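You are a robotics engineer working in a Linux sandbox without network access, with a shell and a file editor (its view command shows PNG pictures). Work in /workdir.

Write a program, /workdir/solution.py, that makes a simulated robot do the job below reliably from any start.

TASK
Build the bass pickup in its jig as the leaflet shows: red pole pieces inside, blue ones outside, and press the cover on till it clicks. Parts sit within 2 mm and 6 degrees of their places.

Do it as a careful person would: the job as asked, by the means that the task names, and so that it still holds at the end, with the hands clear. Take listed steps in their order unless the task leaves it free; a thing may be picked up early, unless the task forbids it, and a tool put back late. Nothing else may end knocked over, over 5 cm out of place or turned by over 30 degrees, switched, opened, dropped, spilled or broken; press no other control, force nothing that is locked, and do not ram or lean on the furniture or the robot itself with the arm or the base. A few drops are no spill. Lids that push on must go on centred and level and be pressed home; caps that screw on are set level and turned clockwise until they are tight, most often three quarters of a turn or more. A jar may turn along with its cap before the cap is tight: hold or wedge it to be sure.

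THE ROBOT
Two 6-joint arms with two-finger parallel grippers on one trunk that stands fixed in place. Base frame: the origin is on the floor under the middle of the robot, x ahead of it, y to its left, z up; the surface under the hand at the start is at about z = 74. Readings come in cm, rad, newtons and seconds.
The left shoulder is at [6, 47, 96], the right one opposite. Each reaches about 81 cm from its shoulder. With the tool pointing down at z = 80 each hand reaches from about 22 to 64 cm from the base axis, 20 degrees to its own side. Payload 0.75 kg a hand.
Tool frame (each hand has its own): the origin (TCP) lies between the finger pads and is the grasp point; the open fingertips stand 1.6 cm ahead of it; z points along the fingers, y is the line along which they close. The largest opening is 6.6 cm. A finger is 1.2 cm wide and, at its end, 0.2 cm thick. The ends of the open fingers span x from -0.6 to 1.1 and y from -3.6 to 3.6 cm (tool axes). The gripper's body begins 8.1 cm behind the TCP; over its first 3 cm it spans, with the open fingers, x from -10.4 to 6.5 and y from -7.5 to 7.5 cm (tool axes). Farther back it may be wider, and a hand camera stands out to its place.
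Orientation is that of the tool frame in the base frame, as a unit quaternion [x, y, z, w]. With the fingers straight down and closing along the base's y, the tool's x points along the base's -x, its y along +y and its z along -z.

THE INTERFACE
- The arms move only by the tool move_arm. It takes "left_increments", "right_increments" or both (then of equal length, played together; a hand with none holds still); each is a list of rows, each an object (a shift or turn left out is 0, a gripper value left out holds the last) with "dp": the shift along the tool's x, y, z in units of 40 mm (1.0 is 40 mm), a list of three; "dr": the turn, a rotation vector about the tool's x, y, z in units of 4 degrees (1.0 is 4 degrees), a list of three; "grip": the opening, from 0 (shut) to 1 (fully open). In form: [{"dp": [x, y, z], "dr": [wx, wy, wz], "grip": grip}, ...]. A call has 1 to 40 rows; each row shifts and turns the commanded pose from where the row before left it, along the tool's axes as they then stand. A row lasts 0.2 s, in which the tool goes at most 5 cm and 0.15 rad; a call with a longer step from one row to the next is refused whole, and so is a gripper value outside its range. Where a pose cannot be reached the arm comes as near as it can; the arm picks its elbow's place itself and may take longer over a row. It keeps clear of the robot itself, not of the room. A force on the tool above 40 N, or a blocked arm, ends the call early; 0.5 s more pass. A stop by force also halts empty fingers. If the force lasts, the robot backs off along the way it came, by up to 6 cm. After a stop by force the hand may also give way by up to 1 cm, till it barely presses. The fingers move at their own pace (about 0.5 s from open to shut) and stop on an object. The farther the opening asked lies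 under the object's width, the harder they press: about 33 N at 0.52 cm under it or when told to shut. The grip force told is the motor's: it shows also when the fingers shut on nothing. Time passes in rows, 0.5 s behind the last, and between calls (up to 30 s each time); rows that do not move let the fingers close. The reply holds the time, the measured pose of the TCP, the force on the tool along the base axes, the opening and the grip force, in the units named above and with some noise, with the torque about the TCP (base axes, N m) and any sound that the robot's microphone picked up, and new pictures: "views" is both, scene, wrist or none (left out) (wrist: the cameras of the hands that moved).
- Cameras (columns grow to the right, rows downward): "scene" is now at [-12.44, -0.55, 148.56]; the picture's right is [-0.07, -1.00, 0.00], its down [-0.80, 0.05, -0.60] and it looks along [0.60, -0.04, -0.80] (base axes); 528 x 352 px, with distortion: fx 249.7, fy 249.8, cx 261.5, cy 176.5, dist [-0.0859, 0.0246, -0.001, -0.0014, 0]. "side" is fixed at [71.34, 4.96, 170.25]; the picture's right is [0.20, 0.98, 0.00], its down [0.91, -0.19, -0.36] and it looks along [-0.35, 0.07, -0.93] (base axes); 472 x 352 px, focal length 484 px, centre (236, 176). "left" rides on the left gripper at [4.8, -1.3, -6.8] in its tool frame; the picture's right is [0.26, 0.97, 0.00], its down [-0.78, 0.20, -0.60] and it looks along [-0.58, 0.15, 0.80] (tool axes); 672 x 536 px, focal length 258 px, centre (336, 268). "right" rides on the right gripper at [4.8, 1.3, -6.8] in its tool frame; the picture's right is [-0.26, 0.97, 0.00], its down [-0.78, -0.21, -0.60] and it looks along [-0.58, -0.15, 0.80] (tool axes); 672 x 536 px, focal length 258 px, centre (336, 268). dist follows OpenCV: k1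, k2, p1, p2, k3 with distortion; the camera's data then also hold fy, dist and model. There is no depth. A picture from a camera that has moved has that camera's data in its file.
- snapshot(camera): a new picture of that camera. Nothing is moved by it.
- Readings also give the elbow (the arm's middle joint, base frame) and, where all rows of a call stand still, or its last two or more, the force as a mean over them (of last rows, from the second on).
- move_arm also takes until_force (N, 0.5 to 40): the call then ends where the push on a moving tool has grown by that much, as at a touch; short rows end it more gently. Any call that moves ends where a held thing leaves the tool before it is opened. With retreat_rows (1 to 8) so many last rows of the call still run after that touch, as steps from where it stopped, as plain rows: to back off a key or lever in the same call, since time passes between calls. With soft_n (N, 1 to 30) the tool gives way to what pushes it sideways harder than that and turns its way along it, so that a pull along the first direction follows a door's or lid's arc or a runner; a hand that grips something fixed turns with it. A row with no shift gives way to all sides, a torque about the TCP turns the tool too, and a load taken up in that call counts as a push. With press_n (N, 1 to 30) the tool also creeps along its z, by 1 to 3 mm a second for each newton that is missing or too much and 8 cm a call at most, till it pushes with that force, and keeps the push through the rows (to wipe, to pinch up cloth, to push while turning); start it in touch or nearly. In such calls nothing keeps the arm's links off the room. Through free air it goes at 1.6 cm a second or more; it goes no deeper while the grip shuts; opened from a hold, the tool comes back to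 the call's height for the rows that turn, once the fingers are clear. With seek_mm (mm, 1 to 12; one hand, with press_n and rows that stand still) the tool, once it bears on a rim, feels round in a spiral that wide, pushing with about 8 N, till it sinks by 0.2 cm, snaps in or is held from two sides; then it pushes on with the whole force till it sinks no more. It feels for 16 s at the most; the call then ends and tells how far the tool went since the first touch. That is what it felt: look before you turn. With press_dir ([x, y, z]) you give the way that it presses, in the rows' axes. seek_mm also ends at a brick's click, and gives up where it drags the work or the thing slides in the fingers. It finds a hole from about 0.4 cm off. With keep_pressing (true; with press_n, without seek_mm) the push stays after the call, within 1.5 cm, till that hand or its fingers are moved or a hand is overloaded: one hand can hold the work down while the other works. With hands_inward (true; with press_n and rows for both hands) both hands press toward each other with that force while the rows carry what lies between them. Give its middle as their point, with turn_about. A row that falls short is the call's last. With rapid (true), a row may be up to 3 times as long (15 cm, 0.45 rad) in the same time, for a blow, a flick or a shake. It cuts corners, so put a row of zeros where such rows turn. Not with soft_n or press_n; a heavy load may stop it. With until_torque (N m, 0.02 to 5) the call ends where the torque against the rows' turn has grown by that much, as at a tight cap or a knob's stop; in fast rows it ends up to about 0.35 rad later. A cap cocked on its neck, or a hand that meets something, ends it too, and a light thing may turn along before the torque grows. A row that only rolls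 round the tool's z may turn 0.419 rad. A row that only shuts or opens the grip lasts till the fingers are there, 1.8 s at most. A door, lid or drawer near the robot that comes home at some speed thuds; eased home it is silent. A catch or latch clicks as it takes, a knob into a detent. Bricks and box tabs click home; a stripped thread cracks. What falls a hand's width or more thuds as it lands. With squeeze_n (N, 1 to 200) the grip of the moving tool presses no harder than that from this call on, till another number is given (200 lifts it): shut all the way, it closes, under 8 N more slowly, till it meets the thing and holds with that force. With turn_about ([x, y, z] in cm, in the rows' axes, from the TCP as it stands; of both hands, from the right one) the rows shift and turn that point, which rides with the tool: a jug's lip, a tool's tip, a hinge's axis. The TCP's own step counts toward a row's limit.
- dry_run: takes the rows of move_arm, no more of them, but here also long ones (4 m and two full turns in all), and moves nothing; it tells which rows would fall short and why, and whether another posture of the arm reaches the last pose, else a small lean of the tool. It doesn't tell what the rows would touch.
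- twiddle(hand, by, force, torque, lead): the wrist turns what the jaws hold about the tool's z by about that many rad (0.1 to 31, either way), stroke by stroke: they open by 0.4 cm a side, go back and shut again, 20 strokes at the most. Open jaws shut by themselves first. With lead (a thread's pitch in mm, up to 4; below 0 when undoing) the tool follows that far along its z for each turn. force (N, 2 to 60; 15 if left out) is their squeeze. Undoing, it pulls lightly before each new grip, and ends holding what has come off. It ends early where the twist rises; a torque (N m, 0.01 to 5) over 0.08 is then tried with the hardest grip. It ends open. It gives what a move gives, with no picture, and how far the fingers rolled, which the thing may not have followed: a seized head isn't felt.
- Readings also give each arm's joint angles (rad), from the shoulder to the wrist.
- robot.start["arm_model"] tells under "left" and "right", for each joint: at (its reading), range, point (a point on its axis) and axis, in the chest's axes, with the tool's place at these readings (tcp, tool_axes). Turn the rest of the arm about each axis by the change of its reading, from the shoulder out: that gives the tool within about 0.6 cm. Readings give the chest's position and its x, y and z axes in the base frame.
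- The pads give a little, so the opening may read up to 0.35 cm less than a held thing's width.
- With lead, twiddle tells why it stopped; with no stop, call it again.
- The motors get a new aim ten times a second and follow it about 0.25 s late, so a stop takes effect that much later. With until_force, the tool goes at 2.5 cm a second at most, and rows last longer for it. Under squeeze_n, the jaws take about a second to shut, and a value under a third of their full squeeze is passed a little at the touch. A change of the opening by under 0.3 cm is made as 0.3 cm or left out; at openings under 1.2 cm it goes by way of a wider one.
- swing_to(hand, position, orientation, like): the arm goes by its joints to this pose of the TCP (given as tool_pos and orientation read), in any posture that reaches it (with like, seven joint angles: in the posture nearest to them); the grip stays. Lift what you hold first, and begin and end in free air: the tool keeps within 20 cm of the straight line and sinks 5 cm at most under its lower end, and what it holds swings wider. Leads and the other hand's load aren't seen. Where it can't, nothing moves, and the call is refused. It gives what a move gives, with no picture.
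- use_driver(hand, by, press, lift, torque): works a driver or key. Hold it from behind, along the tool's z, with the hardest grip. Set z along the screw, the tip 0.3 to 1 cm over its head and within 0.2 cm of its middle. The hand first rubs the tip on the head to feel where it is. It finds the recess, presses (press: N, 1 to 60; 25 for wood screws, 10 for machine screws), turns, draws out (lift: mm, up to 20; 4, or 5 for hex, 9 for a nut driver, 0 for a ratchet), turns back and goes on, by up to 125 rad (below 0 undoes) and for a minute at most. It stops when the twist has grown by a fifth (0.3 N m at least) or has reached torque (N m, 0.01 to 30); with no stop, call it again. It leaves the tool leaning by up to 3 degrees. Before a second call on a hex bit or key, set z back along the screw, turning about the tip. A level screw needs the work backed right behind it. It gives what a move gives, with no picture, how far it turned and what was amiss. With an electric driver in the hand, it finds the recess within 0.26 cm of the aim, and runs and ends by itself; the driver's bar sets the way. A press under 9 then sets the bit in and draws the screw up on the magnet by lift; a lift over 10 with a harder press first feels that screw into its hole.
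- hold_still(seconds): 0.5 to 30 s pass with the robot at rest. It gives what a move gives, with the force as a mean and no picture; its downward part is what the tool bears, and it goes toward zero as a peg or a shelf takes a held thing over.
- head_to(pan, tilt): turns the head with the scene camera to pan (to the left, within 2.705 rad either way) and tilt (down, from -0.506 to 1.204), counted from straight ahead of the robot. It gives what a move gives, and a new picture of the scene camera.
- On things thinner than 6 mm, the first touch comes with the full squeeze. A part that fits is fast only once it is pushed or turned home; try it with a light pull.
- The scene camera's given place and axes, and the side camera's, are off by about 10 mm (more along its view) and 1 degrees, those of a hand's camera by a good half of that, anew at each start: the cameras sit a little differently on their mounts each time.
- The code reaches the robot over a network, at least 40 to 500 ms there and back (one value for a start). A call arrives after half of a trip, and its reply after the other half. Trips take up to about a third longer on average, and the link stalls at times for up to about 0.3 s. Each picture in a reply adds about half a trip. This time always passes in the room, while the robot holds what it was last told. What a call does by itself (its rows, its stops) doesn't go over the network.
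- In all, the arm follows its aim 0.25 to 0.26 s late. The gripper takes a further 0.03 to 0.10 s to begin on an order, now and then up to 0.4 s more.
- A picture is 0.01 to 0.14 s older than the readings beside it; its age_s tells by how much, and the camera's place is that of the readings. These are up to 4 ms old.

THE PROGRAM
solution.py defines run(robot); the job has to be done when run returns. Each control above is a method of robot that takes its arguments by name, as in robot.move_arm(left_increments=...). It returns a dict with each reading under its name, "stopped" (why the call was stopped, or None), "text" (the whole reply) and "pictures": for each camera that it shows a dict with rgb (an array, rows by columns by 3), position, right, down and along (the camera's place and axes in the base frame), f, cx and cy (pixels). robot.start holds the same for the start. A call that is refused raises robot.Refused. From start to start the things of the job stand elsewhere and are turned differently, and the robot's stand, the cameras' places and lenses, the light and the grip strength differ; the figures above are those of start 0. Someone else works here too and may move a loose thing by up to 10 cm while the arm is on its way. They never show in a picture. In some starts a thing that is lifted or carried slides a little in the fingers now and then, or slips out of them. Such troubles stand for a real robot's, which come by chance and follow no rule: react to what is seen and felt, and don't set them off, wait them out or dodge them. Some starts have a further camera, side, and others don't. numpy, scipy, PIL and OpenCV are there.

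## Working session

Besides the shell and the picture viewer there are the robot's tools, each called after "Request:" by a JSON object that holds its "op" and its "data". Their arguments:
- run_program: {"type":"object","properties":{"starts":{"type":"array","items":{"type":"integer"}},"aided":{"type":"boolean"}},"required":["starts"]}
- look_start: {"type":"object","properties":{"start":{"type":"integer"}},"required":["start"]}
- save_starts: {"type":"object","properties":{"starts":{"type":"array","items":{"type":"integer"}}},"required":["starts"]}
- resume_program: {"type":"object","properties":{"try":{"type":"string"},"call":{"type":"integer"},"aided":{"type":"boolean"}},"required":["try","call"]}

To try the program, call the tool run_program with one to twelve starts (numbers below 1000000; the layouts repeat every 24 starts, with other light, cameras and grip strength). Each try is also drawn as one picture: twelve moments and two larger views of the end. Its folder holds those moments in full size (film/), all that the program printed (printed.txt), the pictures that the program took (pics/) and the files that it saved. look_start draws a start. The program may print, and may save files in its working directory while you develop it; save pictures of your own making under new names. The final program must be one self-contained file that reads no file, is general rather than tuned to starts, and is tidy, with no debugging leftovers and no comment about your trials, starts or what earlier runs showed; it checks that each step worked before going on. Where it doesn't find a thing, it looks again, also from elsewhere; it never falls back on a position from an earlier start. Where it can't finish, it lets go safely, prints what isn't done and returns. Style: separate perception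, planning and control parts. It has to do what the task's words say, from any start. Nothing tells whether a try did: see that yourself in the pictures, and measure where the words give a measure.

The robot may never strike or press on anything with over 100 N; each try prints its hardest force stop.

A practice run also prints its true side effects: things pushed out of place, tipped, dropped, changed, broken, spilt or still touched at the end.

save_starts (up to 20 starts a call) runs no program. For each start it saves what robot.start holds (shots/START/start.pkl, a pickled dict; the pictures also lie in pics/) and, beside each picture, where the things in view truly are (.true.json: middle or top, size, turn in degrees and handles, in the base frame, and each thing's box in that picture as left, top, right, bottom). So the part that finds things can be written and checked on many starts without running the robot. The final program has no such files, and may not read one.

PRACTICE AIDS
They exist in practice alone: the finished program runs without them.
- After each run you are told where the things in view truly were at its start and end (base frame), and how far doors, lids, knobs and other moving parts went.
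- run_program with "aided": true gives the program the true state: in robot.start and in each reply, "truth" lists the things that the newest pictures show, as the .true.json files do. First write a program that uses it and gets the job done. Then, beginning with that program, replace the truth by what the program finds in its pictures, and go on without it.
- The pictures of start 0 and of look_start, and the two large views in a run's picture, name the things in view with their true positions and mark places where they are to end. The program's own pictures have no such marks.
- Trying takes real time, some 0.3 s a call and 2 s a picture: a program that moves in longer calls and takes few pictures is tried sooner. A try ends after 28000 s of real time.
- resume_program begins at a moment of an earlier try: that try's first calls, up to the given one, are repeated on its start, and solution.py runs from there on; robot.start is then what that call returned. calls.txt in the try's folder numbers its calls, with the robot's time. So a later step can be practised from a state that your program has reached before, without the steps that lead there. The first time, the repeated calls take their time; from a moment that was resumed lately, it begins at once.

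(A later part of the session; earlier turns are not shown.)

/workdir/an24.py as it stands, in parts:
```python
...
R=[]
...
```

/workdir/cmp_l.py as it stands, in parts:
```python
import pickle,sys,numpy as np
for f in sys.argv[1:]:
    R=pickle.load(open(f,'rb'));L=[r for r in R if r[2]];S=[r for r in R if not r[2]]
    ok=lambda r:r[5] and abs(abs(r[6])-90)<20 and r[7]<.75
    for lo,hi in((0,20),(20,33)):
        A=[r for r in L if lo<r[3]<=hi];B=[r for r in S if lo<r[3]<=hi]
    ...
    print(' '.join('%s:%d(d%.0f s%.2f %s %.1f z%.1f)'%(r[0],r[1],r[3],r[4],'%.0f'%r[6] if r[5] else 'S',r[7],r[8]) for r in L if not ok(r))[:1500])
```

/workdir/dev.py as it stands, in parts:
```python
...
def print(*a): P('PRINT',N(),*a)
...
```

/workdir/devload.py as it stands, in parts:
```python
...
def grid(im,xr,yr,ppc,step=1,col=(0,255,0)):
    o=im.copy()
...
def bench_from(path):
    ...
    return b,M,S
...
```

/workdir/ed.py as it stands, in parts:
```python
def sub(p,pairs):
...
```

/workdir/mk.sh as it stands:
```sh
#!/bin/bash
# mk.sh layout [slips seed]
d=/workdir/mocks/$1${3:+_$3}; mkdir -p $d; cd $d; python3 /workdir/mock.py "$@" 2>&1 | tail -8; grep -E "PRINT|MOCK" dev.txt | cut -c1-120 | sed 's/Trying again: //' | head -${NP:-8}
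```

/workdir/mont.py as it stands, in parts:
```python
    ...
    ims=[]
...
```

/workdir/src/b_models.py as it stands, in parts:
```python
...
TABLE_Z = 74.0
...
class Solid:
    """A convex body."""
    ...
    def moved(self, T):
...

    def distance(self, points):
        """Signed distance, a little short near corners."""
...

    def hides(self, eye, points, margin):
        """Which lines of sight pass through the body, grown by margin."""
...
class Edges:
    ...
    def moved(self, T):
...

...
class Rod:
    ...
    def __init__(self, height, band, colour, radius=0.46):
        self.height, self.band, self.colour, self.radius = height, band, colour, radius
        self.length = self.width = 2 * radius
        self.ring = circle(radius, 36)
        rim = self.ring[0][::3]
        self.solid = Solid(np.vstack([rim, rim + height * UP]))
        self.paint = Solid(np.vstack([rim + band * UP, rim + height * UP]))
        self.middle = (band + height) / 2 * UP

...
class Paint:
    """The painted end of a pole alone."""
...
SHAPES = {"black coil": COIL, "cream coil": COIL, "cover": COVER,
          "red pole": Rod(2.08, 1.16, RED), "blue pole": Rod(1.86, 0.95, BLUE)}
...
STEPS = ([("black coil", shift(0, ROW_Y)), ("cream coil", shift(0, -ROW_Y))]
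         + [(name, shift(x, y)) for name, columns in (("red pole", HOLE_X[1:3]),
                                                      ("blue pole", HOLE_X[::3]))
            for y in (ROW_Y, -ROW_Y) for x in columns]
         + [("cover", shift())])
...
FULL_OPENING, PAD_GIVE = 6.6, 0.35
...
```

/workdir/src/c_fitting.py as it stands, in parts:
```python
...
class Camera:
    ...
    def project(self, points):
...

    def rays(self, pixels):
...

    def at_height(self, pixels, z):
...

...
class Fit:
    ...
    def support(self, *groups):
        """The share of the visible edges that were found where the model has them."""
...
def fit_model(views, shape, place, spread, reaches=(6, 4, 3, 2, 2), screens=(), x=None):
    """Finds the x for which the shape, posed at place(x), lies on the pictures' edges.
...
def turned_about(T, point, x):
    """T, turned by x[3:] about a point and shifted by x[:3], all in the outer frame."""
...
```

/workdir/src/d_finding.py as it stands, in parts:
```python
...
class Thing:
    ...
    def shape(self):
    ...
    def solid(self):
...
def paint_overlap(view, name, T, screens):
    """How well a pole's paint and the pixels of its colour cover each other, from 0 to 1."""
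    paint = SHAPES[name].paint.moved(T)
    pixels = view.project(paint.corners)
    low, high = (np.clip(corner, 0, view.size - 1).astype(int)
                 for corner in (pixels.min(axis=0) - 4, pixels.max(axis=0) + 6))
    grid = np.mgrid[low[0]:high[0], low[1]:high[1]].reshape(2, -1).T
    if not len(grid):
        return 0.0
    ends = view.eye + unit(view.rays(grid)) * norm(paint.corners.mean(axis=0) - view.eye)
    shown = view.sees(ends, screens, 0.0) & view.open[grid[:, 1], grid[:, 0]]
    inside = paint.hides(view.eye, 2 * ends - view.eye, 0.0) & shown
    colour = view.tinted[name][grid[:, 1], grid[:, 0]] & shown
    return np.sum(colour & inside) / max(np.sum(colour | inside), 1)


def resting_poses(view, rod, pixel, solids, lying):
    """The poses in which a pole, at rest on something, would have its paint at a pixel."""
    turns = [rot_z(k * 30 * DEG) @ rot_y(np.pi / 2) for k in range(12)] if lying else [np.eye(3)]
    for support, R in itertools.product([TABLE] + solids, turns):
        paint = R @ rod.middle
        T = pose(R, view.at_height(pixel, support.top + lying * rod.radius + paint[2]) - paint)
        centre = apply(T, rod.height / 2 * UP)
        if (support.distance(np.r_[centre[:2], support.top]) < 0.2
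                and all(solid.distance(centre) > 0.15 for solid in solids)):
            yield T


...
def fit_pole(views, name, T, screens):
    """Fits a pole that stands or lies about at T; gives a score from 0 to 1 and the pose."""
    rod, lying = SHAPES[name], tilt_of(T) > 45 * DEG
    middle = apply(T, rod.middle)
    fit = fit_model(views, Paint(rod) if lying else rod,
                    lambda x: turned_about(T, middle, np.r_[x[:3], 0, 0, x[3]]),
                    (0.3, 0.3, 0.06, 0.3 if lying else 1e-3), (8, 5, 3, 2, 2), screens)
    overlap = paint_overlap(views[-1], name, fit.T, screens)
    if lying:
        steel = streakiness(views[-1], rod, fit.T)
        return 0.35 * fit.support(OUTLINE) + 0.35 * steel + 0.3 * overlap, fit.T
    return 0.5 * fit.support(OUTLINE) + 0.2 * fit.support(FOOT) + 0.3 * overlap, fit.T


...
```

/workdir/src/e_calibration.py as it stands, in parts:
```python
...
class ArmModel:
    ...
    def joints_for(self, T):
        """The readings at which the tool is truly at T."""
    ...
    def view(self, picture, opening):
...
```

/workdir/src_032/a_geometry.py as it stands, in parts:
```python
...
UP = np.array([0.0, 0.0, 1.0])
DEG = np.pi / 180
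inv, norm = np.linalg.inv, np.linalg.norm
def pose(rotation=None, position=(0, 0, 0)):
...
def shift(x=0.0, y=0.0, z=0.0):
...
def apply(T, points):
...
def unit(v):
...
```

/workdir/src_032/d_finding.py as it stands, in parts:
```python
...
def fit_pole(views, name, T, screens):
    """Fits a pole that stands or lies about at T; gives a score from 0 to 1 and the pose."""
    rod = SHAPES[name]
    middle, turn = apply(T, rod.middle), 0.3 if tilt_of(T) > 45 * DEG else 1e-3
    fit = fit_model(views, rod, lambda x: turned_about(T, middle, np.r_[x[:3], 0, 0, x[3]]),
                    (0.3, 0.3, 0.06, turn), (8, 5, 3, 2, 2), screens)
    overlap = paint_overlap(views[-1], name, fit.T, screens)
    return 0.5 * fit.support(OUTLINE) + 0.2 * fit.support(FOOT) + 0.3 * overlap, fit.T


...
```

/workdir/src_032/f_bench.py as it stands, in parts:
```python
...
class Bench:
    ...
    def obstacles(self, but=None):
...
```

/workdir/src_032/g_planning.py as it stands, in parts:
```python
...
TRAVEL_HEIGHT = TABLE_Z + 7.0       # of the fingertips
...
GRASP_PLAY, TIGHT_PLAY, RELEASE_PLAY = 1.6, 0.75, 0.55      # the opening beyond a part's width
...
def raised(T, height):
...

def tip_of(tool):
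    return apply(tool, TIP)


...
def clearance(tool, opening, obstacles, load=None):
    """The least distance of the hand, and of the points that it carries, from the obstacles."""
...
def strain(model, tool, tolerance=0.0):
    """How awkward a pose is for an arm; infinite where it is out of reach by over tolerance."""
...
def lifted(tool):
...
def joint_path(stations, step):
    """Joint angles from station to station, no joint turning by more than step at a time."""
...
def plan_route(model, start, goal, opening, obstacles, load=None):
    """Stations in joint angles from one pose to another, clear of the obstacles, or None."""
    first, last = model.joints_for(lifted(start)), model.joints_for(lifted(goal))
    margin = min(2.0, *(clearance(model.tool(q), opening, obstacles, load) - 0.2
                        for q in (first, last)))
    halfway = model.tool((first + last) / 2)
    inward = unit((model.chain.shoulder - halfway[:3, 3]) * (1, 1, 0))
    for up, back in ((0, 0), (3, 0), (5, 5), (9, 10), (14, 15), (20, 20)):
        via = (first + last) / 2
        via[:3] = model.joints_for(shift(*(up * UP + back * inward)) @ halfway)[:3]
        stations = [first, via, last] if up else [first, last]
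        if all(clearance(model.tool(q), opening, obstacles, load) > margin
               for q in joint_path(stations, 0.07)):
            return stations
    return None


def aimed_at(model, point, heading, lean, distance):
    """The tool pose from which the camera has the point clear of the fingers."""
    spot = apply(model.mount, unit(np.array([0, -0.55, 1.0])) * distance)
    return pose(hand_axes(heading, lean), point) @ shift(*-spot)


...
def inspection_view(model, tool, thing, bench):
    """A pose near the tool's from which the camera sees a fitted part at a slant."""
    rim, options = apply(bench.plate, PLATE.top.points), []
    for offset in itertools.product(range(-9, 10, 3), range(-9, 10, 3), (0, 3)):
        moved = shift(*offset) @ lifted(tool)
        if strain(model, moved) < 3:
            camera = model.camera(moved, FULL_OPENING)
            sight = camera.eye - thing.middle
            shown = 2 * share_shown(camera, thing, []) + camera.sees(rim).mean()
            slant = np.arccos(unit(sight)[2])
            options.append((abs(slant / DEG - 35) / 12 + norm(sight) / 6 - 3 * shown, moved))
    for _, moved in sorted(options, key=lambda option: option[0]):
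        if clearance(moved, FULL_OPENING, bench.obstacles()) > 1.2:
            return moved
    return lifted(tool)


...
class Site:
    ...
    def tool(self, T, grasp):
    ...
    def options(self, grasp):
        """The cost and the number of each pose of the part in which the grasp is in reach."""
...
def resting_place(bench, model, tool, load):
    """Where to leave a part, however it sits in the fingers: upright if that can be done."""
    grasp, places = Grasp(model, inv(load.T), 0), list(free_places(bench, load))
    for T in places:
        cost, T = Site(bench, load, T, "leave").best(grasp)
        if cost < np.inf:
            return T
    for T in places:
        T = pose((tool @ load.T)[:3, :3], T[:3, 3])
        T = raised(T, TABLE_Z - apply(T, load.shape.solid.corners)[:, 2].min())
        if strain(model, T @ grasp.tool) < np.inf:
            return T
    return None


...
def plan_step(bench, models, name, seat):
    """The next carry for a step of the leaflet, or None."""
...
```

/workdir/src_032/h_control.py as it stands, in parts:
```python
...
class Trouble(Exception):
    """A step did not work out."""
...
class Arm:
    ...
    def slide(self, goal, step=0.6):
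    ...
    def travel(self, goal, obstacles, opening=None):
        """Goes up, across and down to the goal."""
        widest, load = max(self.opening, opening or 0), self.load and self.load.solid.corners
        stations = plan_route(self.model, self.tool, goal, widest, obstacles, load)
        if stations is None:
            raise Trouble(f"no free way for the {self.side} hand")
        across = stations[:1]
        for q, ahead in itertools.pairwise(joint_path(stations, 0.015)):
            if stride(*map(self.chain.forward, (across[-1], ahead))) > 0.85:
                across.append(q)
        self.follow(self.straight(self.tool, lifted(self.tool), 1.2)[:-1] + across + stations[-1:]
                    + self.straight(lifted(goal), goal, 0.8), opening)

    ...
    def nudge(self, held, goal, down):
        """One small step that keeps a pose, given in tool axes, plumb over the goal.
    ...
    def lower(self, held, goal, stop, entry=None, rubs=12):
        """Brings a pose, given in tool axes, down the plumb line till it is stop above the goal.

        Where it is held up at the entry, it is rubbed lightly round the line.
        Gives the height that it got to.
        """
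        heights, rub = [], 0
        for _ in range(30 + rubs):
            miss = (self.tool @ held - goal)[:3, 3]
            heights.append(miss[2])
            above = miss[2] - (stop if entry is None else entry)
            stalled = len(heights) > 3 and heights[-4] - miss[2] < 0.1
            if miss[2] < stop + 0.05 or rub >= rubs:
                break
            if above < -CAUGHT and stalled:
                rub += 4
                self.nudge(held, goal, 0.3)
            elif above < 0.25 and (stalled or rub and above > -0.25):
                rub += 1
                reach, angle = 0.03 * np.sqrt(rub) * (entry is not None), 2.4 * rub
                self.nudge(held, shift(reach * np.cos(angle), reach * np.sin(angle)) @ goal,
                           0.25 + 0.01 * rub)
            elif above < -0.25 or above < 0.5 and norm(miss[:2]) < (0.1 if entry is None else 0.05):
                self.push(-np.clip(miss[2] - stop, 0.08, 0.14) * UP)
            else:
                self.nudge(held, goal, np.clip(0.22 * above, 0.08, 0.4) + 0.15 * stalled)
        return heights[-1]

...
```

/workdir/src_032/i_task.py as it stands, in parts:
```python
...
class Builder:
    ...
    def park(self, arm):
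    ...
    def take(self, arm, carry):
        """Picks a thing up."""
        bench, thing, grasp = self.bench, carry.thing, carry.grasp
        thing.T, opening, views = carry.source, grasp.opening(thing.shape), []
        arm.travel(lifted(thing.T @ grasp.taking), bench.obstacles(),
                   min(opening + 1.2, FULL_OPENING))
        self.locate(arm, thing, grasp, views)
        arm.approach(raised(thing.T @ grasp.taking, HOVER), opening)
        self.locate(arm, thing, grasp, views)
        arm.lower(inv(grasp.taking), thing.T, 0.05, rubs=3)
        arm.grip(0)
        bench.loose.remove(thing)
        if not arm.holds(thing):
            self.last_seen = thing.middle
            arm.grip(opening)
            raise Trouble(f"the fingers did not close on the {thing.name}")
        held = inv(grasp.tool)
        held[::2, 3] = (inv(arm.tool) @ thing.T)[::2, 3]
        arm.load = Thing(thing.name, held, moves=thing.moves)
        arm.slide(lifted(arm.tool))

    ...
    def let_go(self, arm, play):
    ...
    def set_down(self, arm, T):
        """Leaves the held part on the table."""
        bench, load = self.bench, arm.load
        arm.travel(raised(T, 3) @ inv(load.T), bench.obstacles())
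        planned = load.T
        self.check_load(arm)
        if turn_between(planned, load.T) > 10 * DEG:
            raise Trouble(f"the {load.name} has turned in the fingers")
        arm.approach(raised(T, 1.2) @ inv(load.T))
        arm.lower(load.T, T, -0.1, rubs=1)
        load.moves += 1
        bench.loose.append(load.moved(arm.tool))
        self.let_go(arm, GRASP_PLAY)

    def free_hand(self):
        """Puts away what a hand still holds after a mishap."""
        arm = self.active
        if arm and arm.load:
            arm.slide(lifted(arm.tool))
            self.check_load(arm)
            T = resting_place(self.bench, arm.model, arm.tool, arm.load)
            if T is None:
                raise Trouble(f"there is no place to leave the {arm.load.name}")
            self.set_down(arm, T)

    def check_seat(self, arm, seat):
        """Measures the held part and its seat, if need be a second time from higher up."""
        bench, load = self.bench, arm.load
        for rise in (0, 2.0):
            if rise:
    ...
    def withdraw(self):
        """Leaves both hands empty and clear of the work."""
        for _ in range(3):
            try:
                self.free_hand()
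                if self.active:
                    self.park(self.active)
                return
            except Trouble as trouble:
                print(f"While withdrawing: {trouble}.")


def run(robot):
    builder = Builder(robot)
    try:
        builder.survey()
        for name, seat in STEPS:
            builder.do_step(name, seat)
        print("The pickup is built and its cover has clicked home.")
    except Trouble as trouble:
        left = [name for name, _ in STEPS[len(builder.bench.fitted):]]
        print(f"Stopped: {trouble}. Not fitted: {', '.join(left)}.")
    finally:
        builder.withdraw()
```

View /workdir/pics/a.png

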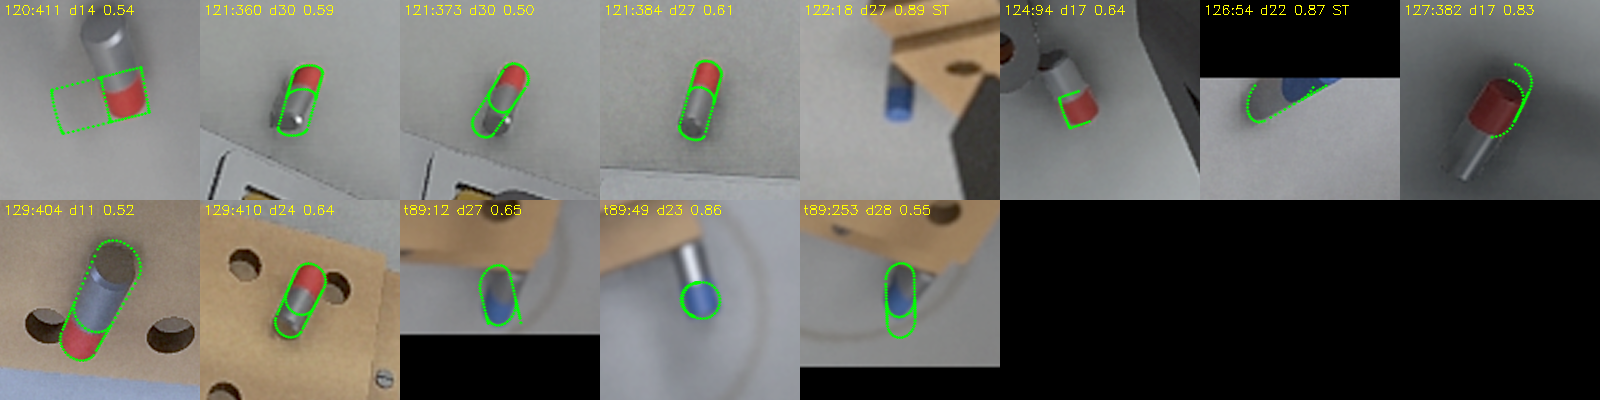

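```bash
cd /workdir && python3 - <<'EOF'
from ed import sub
sub('b_models.py',[('''        self.paint = Solid(''','''        self.steel = Solid(np.vstack([rim, rim + band * UP]))
        self.paint = Solid(''')])
sub('d_finding.py',[('''    paint = SHAPES[name].paint.moved(T)
    pixels = view.project(paint.corners)
''','''    rod = SHAPES[name]
    paint = rod.paint.moved(T)
    pixels = view.project(paint.corners)
'''),
('''    colour = view.tinted[name][grid[:, 1], grid[:, 0]] & shown
''','''    if apply(inv(T), view.eye)[2] < rod.band:
        inside &= ~rod.steel.moved(T).hides(view.eye, 2 * ends - view.eye, 0.0)
    colour = view.tinted[name][grid[:, 1], grid[:, 0]] & shown
'''),
('''        paint = R @ rod.middle
        T = pose(R, view.at_height(pixel, support.top + lying * rod.radius + paint[2]) - paint)
''','''        from_foot = max(unit(view.rays(pixel)) @ R[:, 2], 0)
        paint = R @ (rod.middle + 0.45 * from_foot * UP)
        T = pose(R, view.at_height(pixel, support.top + lying * rod.radius + paint[2]) - paint)
''')])
sub('g_planning.py',[(('''    margin = min(2.0, *(clearance(model.tool(q)''','def aimed_at('),'''    room = min(clearance(model.tool(q), opening, obstacles, load) for q in (first, last)) - 0.2
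    halfway = model.tool((first + last) / 2)
    inward = unit((model.chain.shoulder - halfway[:3, 3]) * (1, 1, 0))
    detours = ((0, 0), (3, 0), (5, 5), (9, 10), (14, 15), (20, 20), (7, 0), (12, -3))
    for margin, (up, back) in itertools.product((2.0, 0.7), detours):
        via = (first + last) / 2
        via[:3] = model.joints_for(shift(*(up * UP + back * inward)) @ halfway)[:3]
        stations = [first, via, last] if up else [first, last]
        if all(clearance(model.tool(q), opening, obstacles, load) > min(margin, room)
               for q in joint_path(stations, 0.07)):
            return stations
    return None


'''),
('''        if strain(model, moved) < 3:
            camera = model.camera(moved, FULL_OPENING)''','''        cost = strain(model, moved)
        if cost < 3:
            camera = model.camera(moved, FULL_OPENING)'''),
('''            options.append((abs(slant / DEG - 35) / 12 + norm(sight) / 6 - 3 * shown, moved))
''','''            cost = 0.3 * cost + abs(slant / DEG - 35) / 12 + norm(sight) / 6 - 3 * shown
            options.append((cost, moved))
''')])
sub('h_control.py',[('''        """Goes up, across and down to the goal."""
''','''        """Goes up, across and down to the goal. The fingers move only when they are clear."""
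        if opening is not None and tip_of(self.tool)[2] < TRAVEL_HEIGHT - 1.5:
            self.slide(lifted(self.tool))
'''),
('''        heights, rub = [], 0
        for _ in range(30 + rubs):''','''        heights, rub, urge = [], 0, 0.0
        for _ in range(36 + rubs):'''),
('''                self.nudge(held, goal, np.clip(0.22 * above, 0.08, 0.4) + 0.15 * stalled)
''','''                stuck = above > 0.6 and len(heights) > 1 and heights[-2] - miss[2] < 0.05
                urge = min(urge + 0.07, 0.3) if stuck else 0.0
                self.nudge(held, goal, np.clip(0.22 * above, 0.08, 0.4) + max(urge, 0.15 * stalled))
''')])
sub('i_task.py',[('''        arm.lower(inv(grasp.taking), thing.T, 0.05, rubs=3)
''','''        if arm.lower(inv(grasp.taking), thing.T, 0.05, rubs=3) > 0.32:
            raise Trouble(f"the fingers are held up above the {thing.name}")
'''),
('''    def free_hand(self):''','''    def set_down_below(self, arm):
        """Leaves the held part on whatever is straight below it."""
        corners = apply(arm.tool, arm.load.solid.corners)
        floor = max(solid.top for solid in self.bench.obstacles()
                    if solid.distance(np.c_[corners[:, :2], [solid.top] * len(corners)]).min() < 0.5)
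        arm.slide(raised(arm.tool, floor + 0.3 - corners[:, 2].min()))
        self.let_go(arm, RELEASE_PLAY)

    def free_hand(self):'''.replace('''max(solid.top for solid in self.bench.obstacles()
                    if solid.distance(np.c_[corners[:, :2], [solid.top] * len(corners)]).min() < 0.5)''','''max(solid.top for solid in self.bench.obstacles()
                    if solid.distance(corners * (1, 1, 0) + solid.top * UP).min() < 0.5)''')),
(('''        for _ in range(3):
            try:
                self.free_hand()''','def run('),'''        arm = self.active
        for attempt in range(4) if arm else ():
            try:
                if attempt > 1 and arm.load:
                    self.set_down_below(arm)
                self.free_hand()
                self.park(arm)
                return
            except Trouble as trouble:
                print(f"While withdrawing: {trouble}.")


''')])
EOF
python3 an24.py new_l.pkl; python3 cmp_l.py new_l.pkl; grep -h "lower.* 0.05 " runs/03[012]*/dev.txt | awk '{n=split($5,a,",");printf "%.0f\n",a[3]}' | sort -n | uniq -c | tr '\n' ' '
```

```text
new_l.pkl 0 lying 97 right 92 as standing 1 score q [0.61 0.8  0.9 ] | standing 45 as lying 0
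new_l.pkl 20 lying 37 right 30 as standing 2 score q [0.58 0.69 0.85] | standing 77 as lying 1
126:197(d26 s0.88 89 1.2 z74.5) 126:293(d16 s0.94 89 1.1 z74.5) 126:295(d16 s0.95 90 1.2 z74.5) 126:382(d13 s0.87 89 1.2 z74.5) 126:384(d10 s0.85 89 1.2 z74.5) 126:472(d25 s0.95 -88 1.0 z74.5) 126:589(d30 s0.93 -98 1.1 z74.5) 126:591(d26 s0.93 -94 1.0 z74.5) 127:382(d17 s0.83 S 0.9 z74.5) 129:410(d24 s0.64 S 0.5 z75.9) t89:12(d27 s0.63 -3 1.8 z74.5) t89:49(d23 s0.86 S 0.5 z74.5)
      3 -4       3 -3      11 -2      45 -1      68 -0     120 0     136 1       2 2       1 3       1 4       2 5       2 6       1 7 
```

```bash
cd /workdir && grep -A8 "PLAN 373" runs/032_start120/dev.txt | cut -c1-150; python3 - <<'EOF'
from devload import *
for f in ('runs/032_start120/state_403.pkl','runs/032_start121/state_358.pkl'):
    b,M,S=bench_from(f);name,seat=STEPS[len(b.fitted)]
    for t in b.loose:
        if t.is_lying: print(t.name,t.T[:3,3],t.T[:3,2],t.moves)
    t0=time.time();c=plan_step(b,M,name,seat);print(c and (c.cost,c.to_seat,c.target[:3,3]),time.time()-t0)
EOF
grep -B3 -A14 "MOCK dropping 353" runs/032_start121/dev.txt | cut -c1-200
```

```text
PLAN 373 red pole [41.56 -0.18] [38.00 -1.04] R  lean -60 off -0.0 cost 8.5 span 57.5 48.3 (2.6s)
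  lower 377 0.05 15 n0.2,-0.5,0.9
  held 395 [-1.5 0.8 -0.4|-0.5 -1.5 0.1]
  lower 396 -0.10 6 n0.7,0.7,-1.9
checkpoint 403 t=744 18:22:02
PLAN none red pole blup(44.2,4.4) covo(54.5,-17.2) blup(59.6,14.6) blup(41.1,17.5) blup(49.7,46.3) redp(38.0,-0.9,L)
PRINT 403 Trying again: no red pole is in reach.
checkpoint 403 t=744 18:22:03
search 1 calls 403 409 missing [] blup(44.2,4.3) covo(54.5,-17.2) blup(59.6,14.6) blup(41.1,17.5) blup(49.7,46.3) redp(38.3,2.2,L) leaflet [63.56 16.6
None 1.9073486328125e-06
None 1.430511474609375e-06
checkpoint 333 t=543 18:18:19
PLAN 333 red pole [62.01 15.49] seat L  lean -24 off 0.0 cost 0.7 span 56.5 52.6 (0.1s)
  lower 338 0.05 13 n-0.8,0.3,-2.4
MOCK dropping 353 red pole [55.94 11.81 82.83]
PRINT 354 Trying again: the red pole slipped out of the fingers.
checkpoint 354 t=577 18:19:01
search 1 calls 354 356 missing [] covo(52.4,-18.3) blup(35.6,16.5) blup(59.2,28.2) blup(28.8,10.5) blup(42.0,43.1) redp(58.1,13.8,L) leaflet [69.30  5.63] rack [50.40 28.76]
PLAN 356 red pole [58.10 13.83] [38.00  1.04] L  lean -75 off -0.2 cost 8.0 span 57.1 51.9 (1.0s)
  located 358 [0.2 -16.6 14.0|-91.0 -0.0 -0.0] 
PRINT 358 Trying again: the red pole needs another grasp.
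checkpoint 358 t=587 18:19:15
PLAN none red pole covo(52.4,-18.3) blup(35.6,16.5) blup(59.1,28.2) blup(28.8,10.5) blup(42.0,43.1) redp(59.7,15.3,L)
PRINT 358 Trying again: no red pole is in reach.
checkpoint 358 t=587 18:19:15
search 1 calls 358 389 missing [] covo(52.3,-18.3) blup(35.6,16.5) blup(59.1,28.2) blup(28.8,10.5) blup(41.9,43.1) redp(57.9,13.9,L) leaflet [69.30  5.63] rack [50.40 28.76]
PLAN 389 red pole [57.93 13.89] [38.00  1.04] L  lean -60 off -0.0 cost 8.6 span 53.1 48.6 (1.2s)
  lower 394 0.05 12 n-0.3,-1.0,-0.8
  held 410 [-0.6 0.4 0.8|-0.3 -0.1 0.1]
```

```bash
cd /workdir && python3 - <<'EOF'
from ed import sub
sub('d_finding.py',[('''    fit = fit_model(views, Paint(rod) if lying else rod,
                    lambda x: turned_about(T, middle, np.r_[x[:3], 0, 0, x[3]]),
                    (0.3, 0.3, 0.06, 0.3 if lying else 1e-3), (8, 5, 3, 2, 2), screens)
''','''    shape, rise, turn = (Paint(rod), 0.02, 0.3) if lying else (rod, 0.06, 1e-3)
    fit = fit_model(views, shape, lambda x: turned_about(T, middle, np.r_[x[:3], 0, 0, x[3]]),
                    (0.3, 0.3, rise, turn), (8, 5, 3, 2, 2), screens)
''')])
sub('g_planning.py',[('''def tip_of(''','''def grounded(T, shape):
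    """The pose straight above or below T in which a part touches the table."""
    return raised(T, TABLE_Z - apply(T, shape.solid.corners)[:, 2].min())


def tip_of('''),
('''        T = pose((tool @ load.T)[:3, :3], T[:3, 3])
        T = raised(T, TABLE_Z - apply(T, load.shape.solid.corners)[:, 2].min())
''','''        T = grounded(pose((tool @ load.T)[:3, :3], T[:3, 3]), load.shape)
''')])
sub('i_task.py',[('''        load.moves += 1
        bench.loose.append(load.moved(arm.tool))
''','''        T = grounded(arm.tool @ load.T, load.shape)
        bench.loose.append(Thing(load.name, T, moves=load.moves + 1))
''')])
EOF
grep -n "moves" src/*.py | cut -c1-140; python3 an24.py new_l.pkl & ./bd.sh full_drops.py; awk 'length>100{print FILENAME": "FNR": "length}' src/*.py; wait; python3 cmp_l.py new_l.pkl | cut -c1-200;  TO=280 NP=12 ./mall.sh "" 17 15
```

```text
src/a_geometry.py:6:single grasp will do. Control moves the soft joints so that the tool gets where it is sent.
src/d_finding.py:12:    moves: int = 0                  # how often it has been set down elsewhere
src/d_finding.py:39:        return Thing(self.name, T @ self.T, moves=self.moves)
src/f_bench.py:93:    moves = [np.r_[a * across + b * along + (0, fit.x[1], 0), 0, turn * DEG, 0]
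src/f_bench.py:100:    move = max(moves, key=lambda x: worth(view.tool @ slid(load, x), x))
src/g_planning.py:466:    if not final or best and (best.cost < 8 or best.thing.moves):
src/g_planning.py:468:    for thing in sorted(things, key=lambda thing: thing.moves):
src/g_planning.py:495:        if thing.is_pole and not thing.moves and filled.distance(thing.middle) < 16:
src/i_task.py:135:        arm.load = Thing(thing.name, held, moves=thing.moves)
src/i_task.py:162:        bench.loose.append(Thing(load.name, T, moves=load.moves + 1))
new_l.pkl 0 lying 97 right 92 as standing 1 score q [0.61 0.79 0.89] | standing 45 as lying 0
new_l.pkl 20 lying 37 right 29 as standing 3 score q [0.58 0.69 0.85] | standing 77 as lying 1
123:278(d24 s0.81 S 0.5 z74.5) 126:197(d26 s0.88 89 1.2 z74.5) 126:293(d16 s0.94 89 1.1 z74.5) 126:295(d16 s0.94 90 1.2 z74.5) 126:382(d13 s0.85 89 1.2 z74.5) 126:384(d10 s0.85 89 1.2 z74.5) 126:472(d
17 seated 1 click False t 717 cpu 172 hits []
MOCK dropping 131 cream coil [51.70  1.29 80.99]
PRINT 134 the cream coil is not on its seat.
PRINT 172 no cream coil is in reach.
PRINT 210 no cream coil is in reach.
PRINT 245 no cream coil is in reach.
PRINT 282 no cream coil is in reach.
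PRINT 282 Stopped: the cream coil could not be fitted. Not fitted: cream coil, red pole, red pole, red pole, red pole, b
15 seated 5 click False t 628 cpu 26 hits []
MOCK dropping 197 cream coil [40.00 -8.97 79.48]
PRINT 198 the cream coil slipped out of the fingers.
MOCK dropping 345 red pole [53.28  7.90 80.36]
PRINT 348 the red pole is not on its seat.
PRINT 388 no red pole is in reach.
PRINT 402 the red pole needs another grasp.
PRINT 402 no red pole is in reach.
PRINT 408 the red pole needs another grasp.
PRINT 408 no red pole is in reach.
PRINT 408 Stopped: the red pole could not be fitted. Not fitted: red pole, blue pole, blue pole, blue pole, blue pole, c
```

```bash
cd /workdir && ls && wc -l src/*.py && cat build.sh bd.sh mall.sh && nproc
```

```text
an.py
an10.py
an11.py
an12.py
an13.py
an14.py
an15.py
an16.py
an17.py
an18.py
an19.py
an2.py
an20.py
an21.py
an22.py
an23.py
an24.py
an25.py
an3.py
an4.py
an5.py
an6.py
an7.py
an8.py
an9.py
bd.sh
build.sh
cal3.pkl
cmp.py
cmp_l.py
coils.pkl
dev.py
dev0.py
dev1.py
devlib.py
devload.py
drops.py
e1.py
ed.py
ent.py
exp1.py
exp2.py
exp3.py
exp4.py
exp5.py
exp6.py
exp7.py
explib.py
full.py
full_drops.py
hd.py
hset.py
ins.py
kin0.py
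lay.py
lead.py
lg.py
mall.sh
mk.sh
mock.py
mocks
mont.py
new.pkl
new_l.pkl
o1.txt
o2.txt
o3.txt
o4.txt
old.pkl
old_l.pkl
pics
plot.py
pnp3.pkl
runs
shots
sight3.pkl
solution.py
src
src_029
src_030
src_031
src_032
start0
tab.py
vis0.py
wall.pkl
   150 src/a_geometry.py
   274 src/b_models.py
   202 src/c_fitting.py
   294 src/d_finding.py
    90 src/e_calibration.py
   225 src/f_bench.py
   505 src/g_planning.py
   251 src/h_control.py
   343 src/i_task.py
  2334 total
#!/bin/bash
# usage: build.sh [extra dev file]
cd /workdir; python3 - $1 <<'PY'
import sys,glob,ast
s='\n\n\n'.join(open(f).read().strip('\n') for f in sorted(glob.glob('src/[a-z]_*.py')))+'\n'
s+=''.join(open(f).read() for f in sys.argv[1:]);ast.parse(s);open('solution.py','w').write(s)
PY
#!/bin/bash
cd /workdir; cat devlib.py ${1:-full.py} > dev.py; ./build.sh dev.py
#!/bin/bash
# mall.sh "slips seed" layouts...
cd /workdir; A=$1; shift
printf '%s\n' "$@" | NP=${NP:-4} xargs -P2 -I{} sh -c "timeout ${TO:-120} ./mk.sh {} $A > mocks/out_{}.txt"; for i in "$@"; do grep -v "is built\|^added" mocks/out_$i.txt | cut -c1-200; [ -s mocks/out_$i.txt ] || echo $i TIMEOUT; done
2
```

```bash
cd /workdir && ./bd.sh && TO=560 ./mall.sh "" 17 15 2>&1 | tail -30
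```

```text
17 seated 11 click True t 848 cpu 41 hits []
15 seated 11 click True t 951 cpu 33 hits []
```

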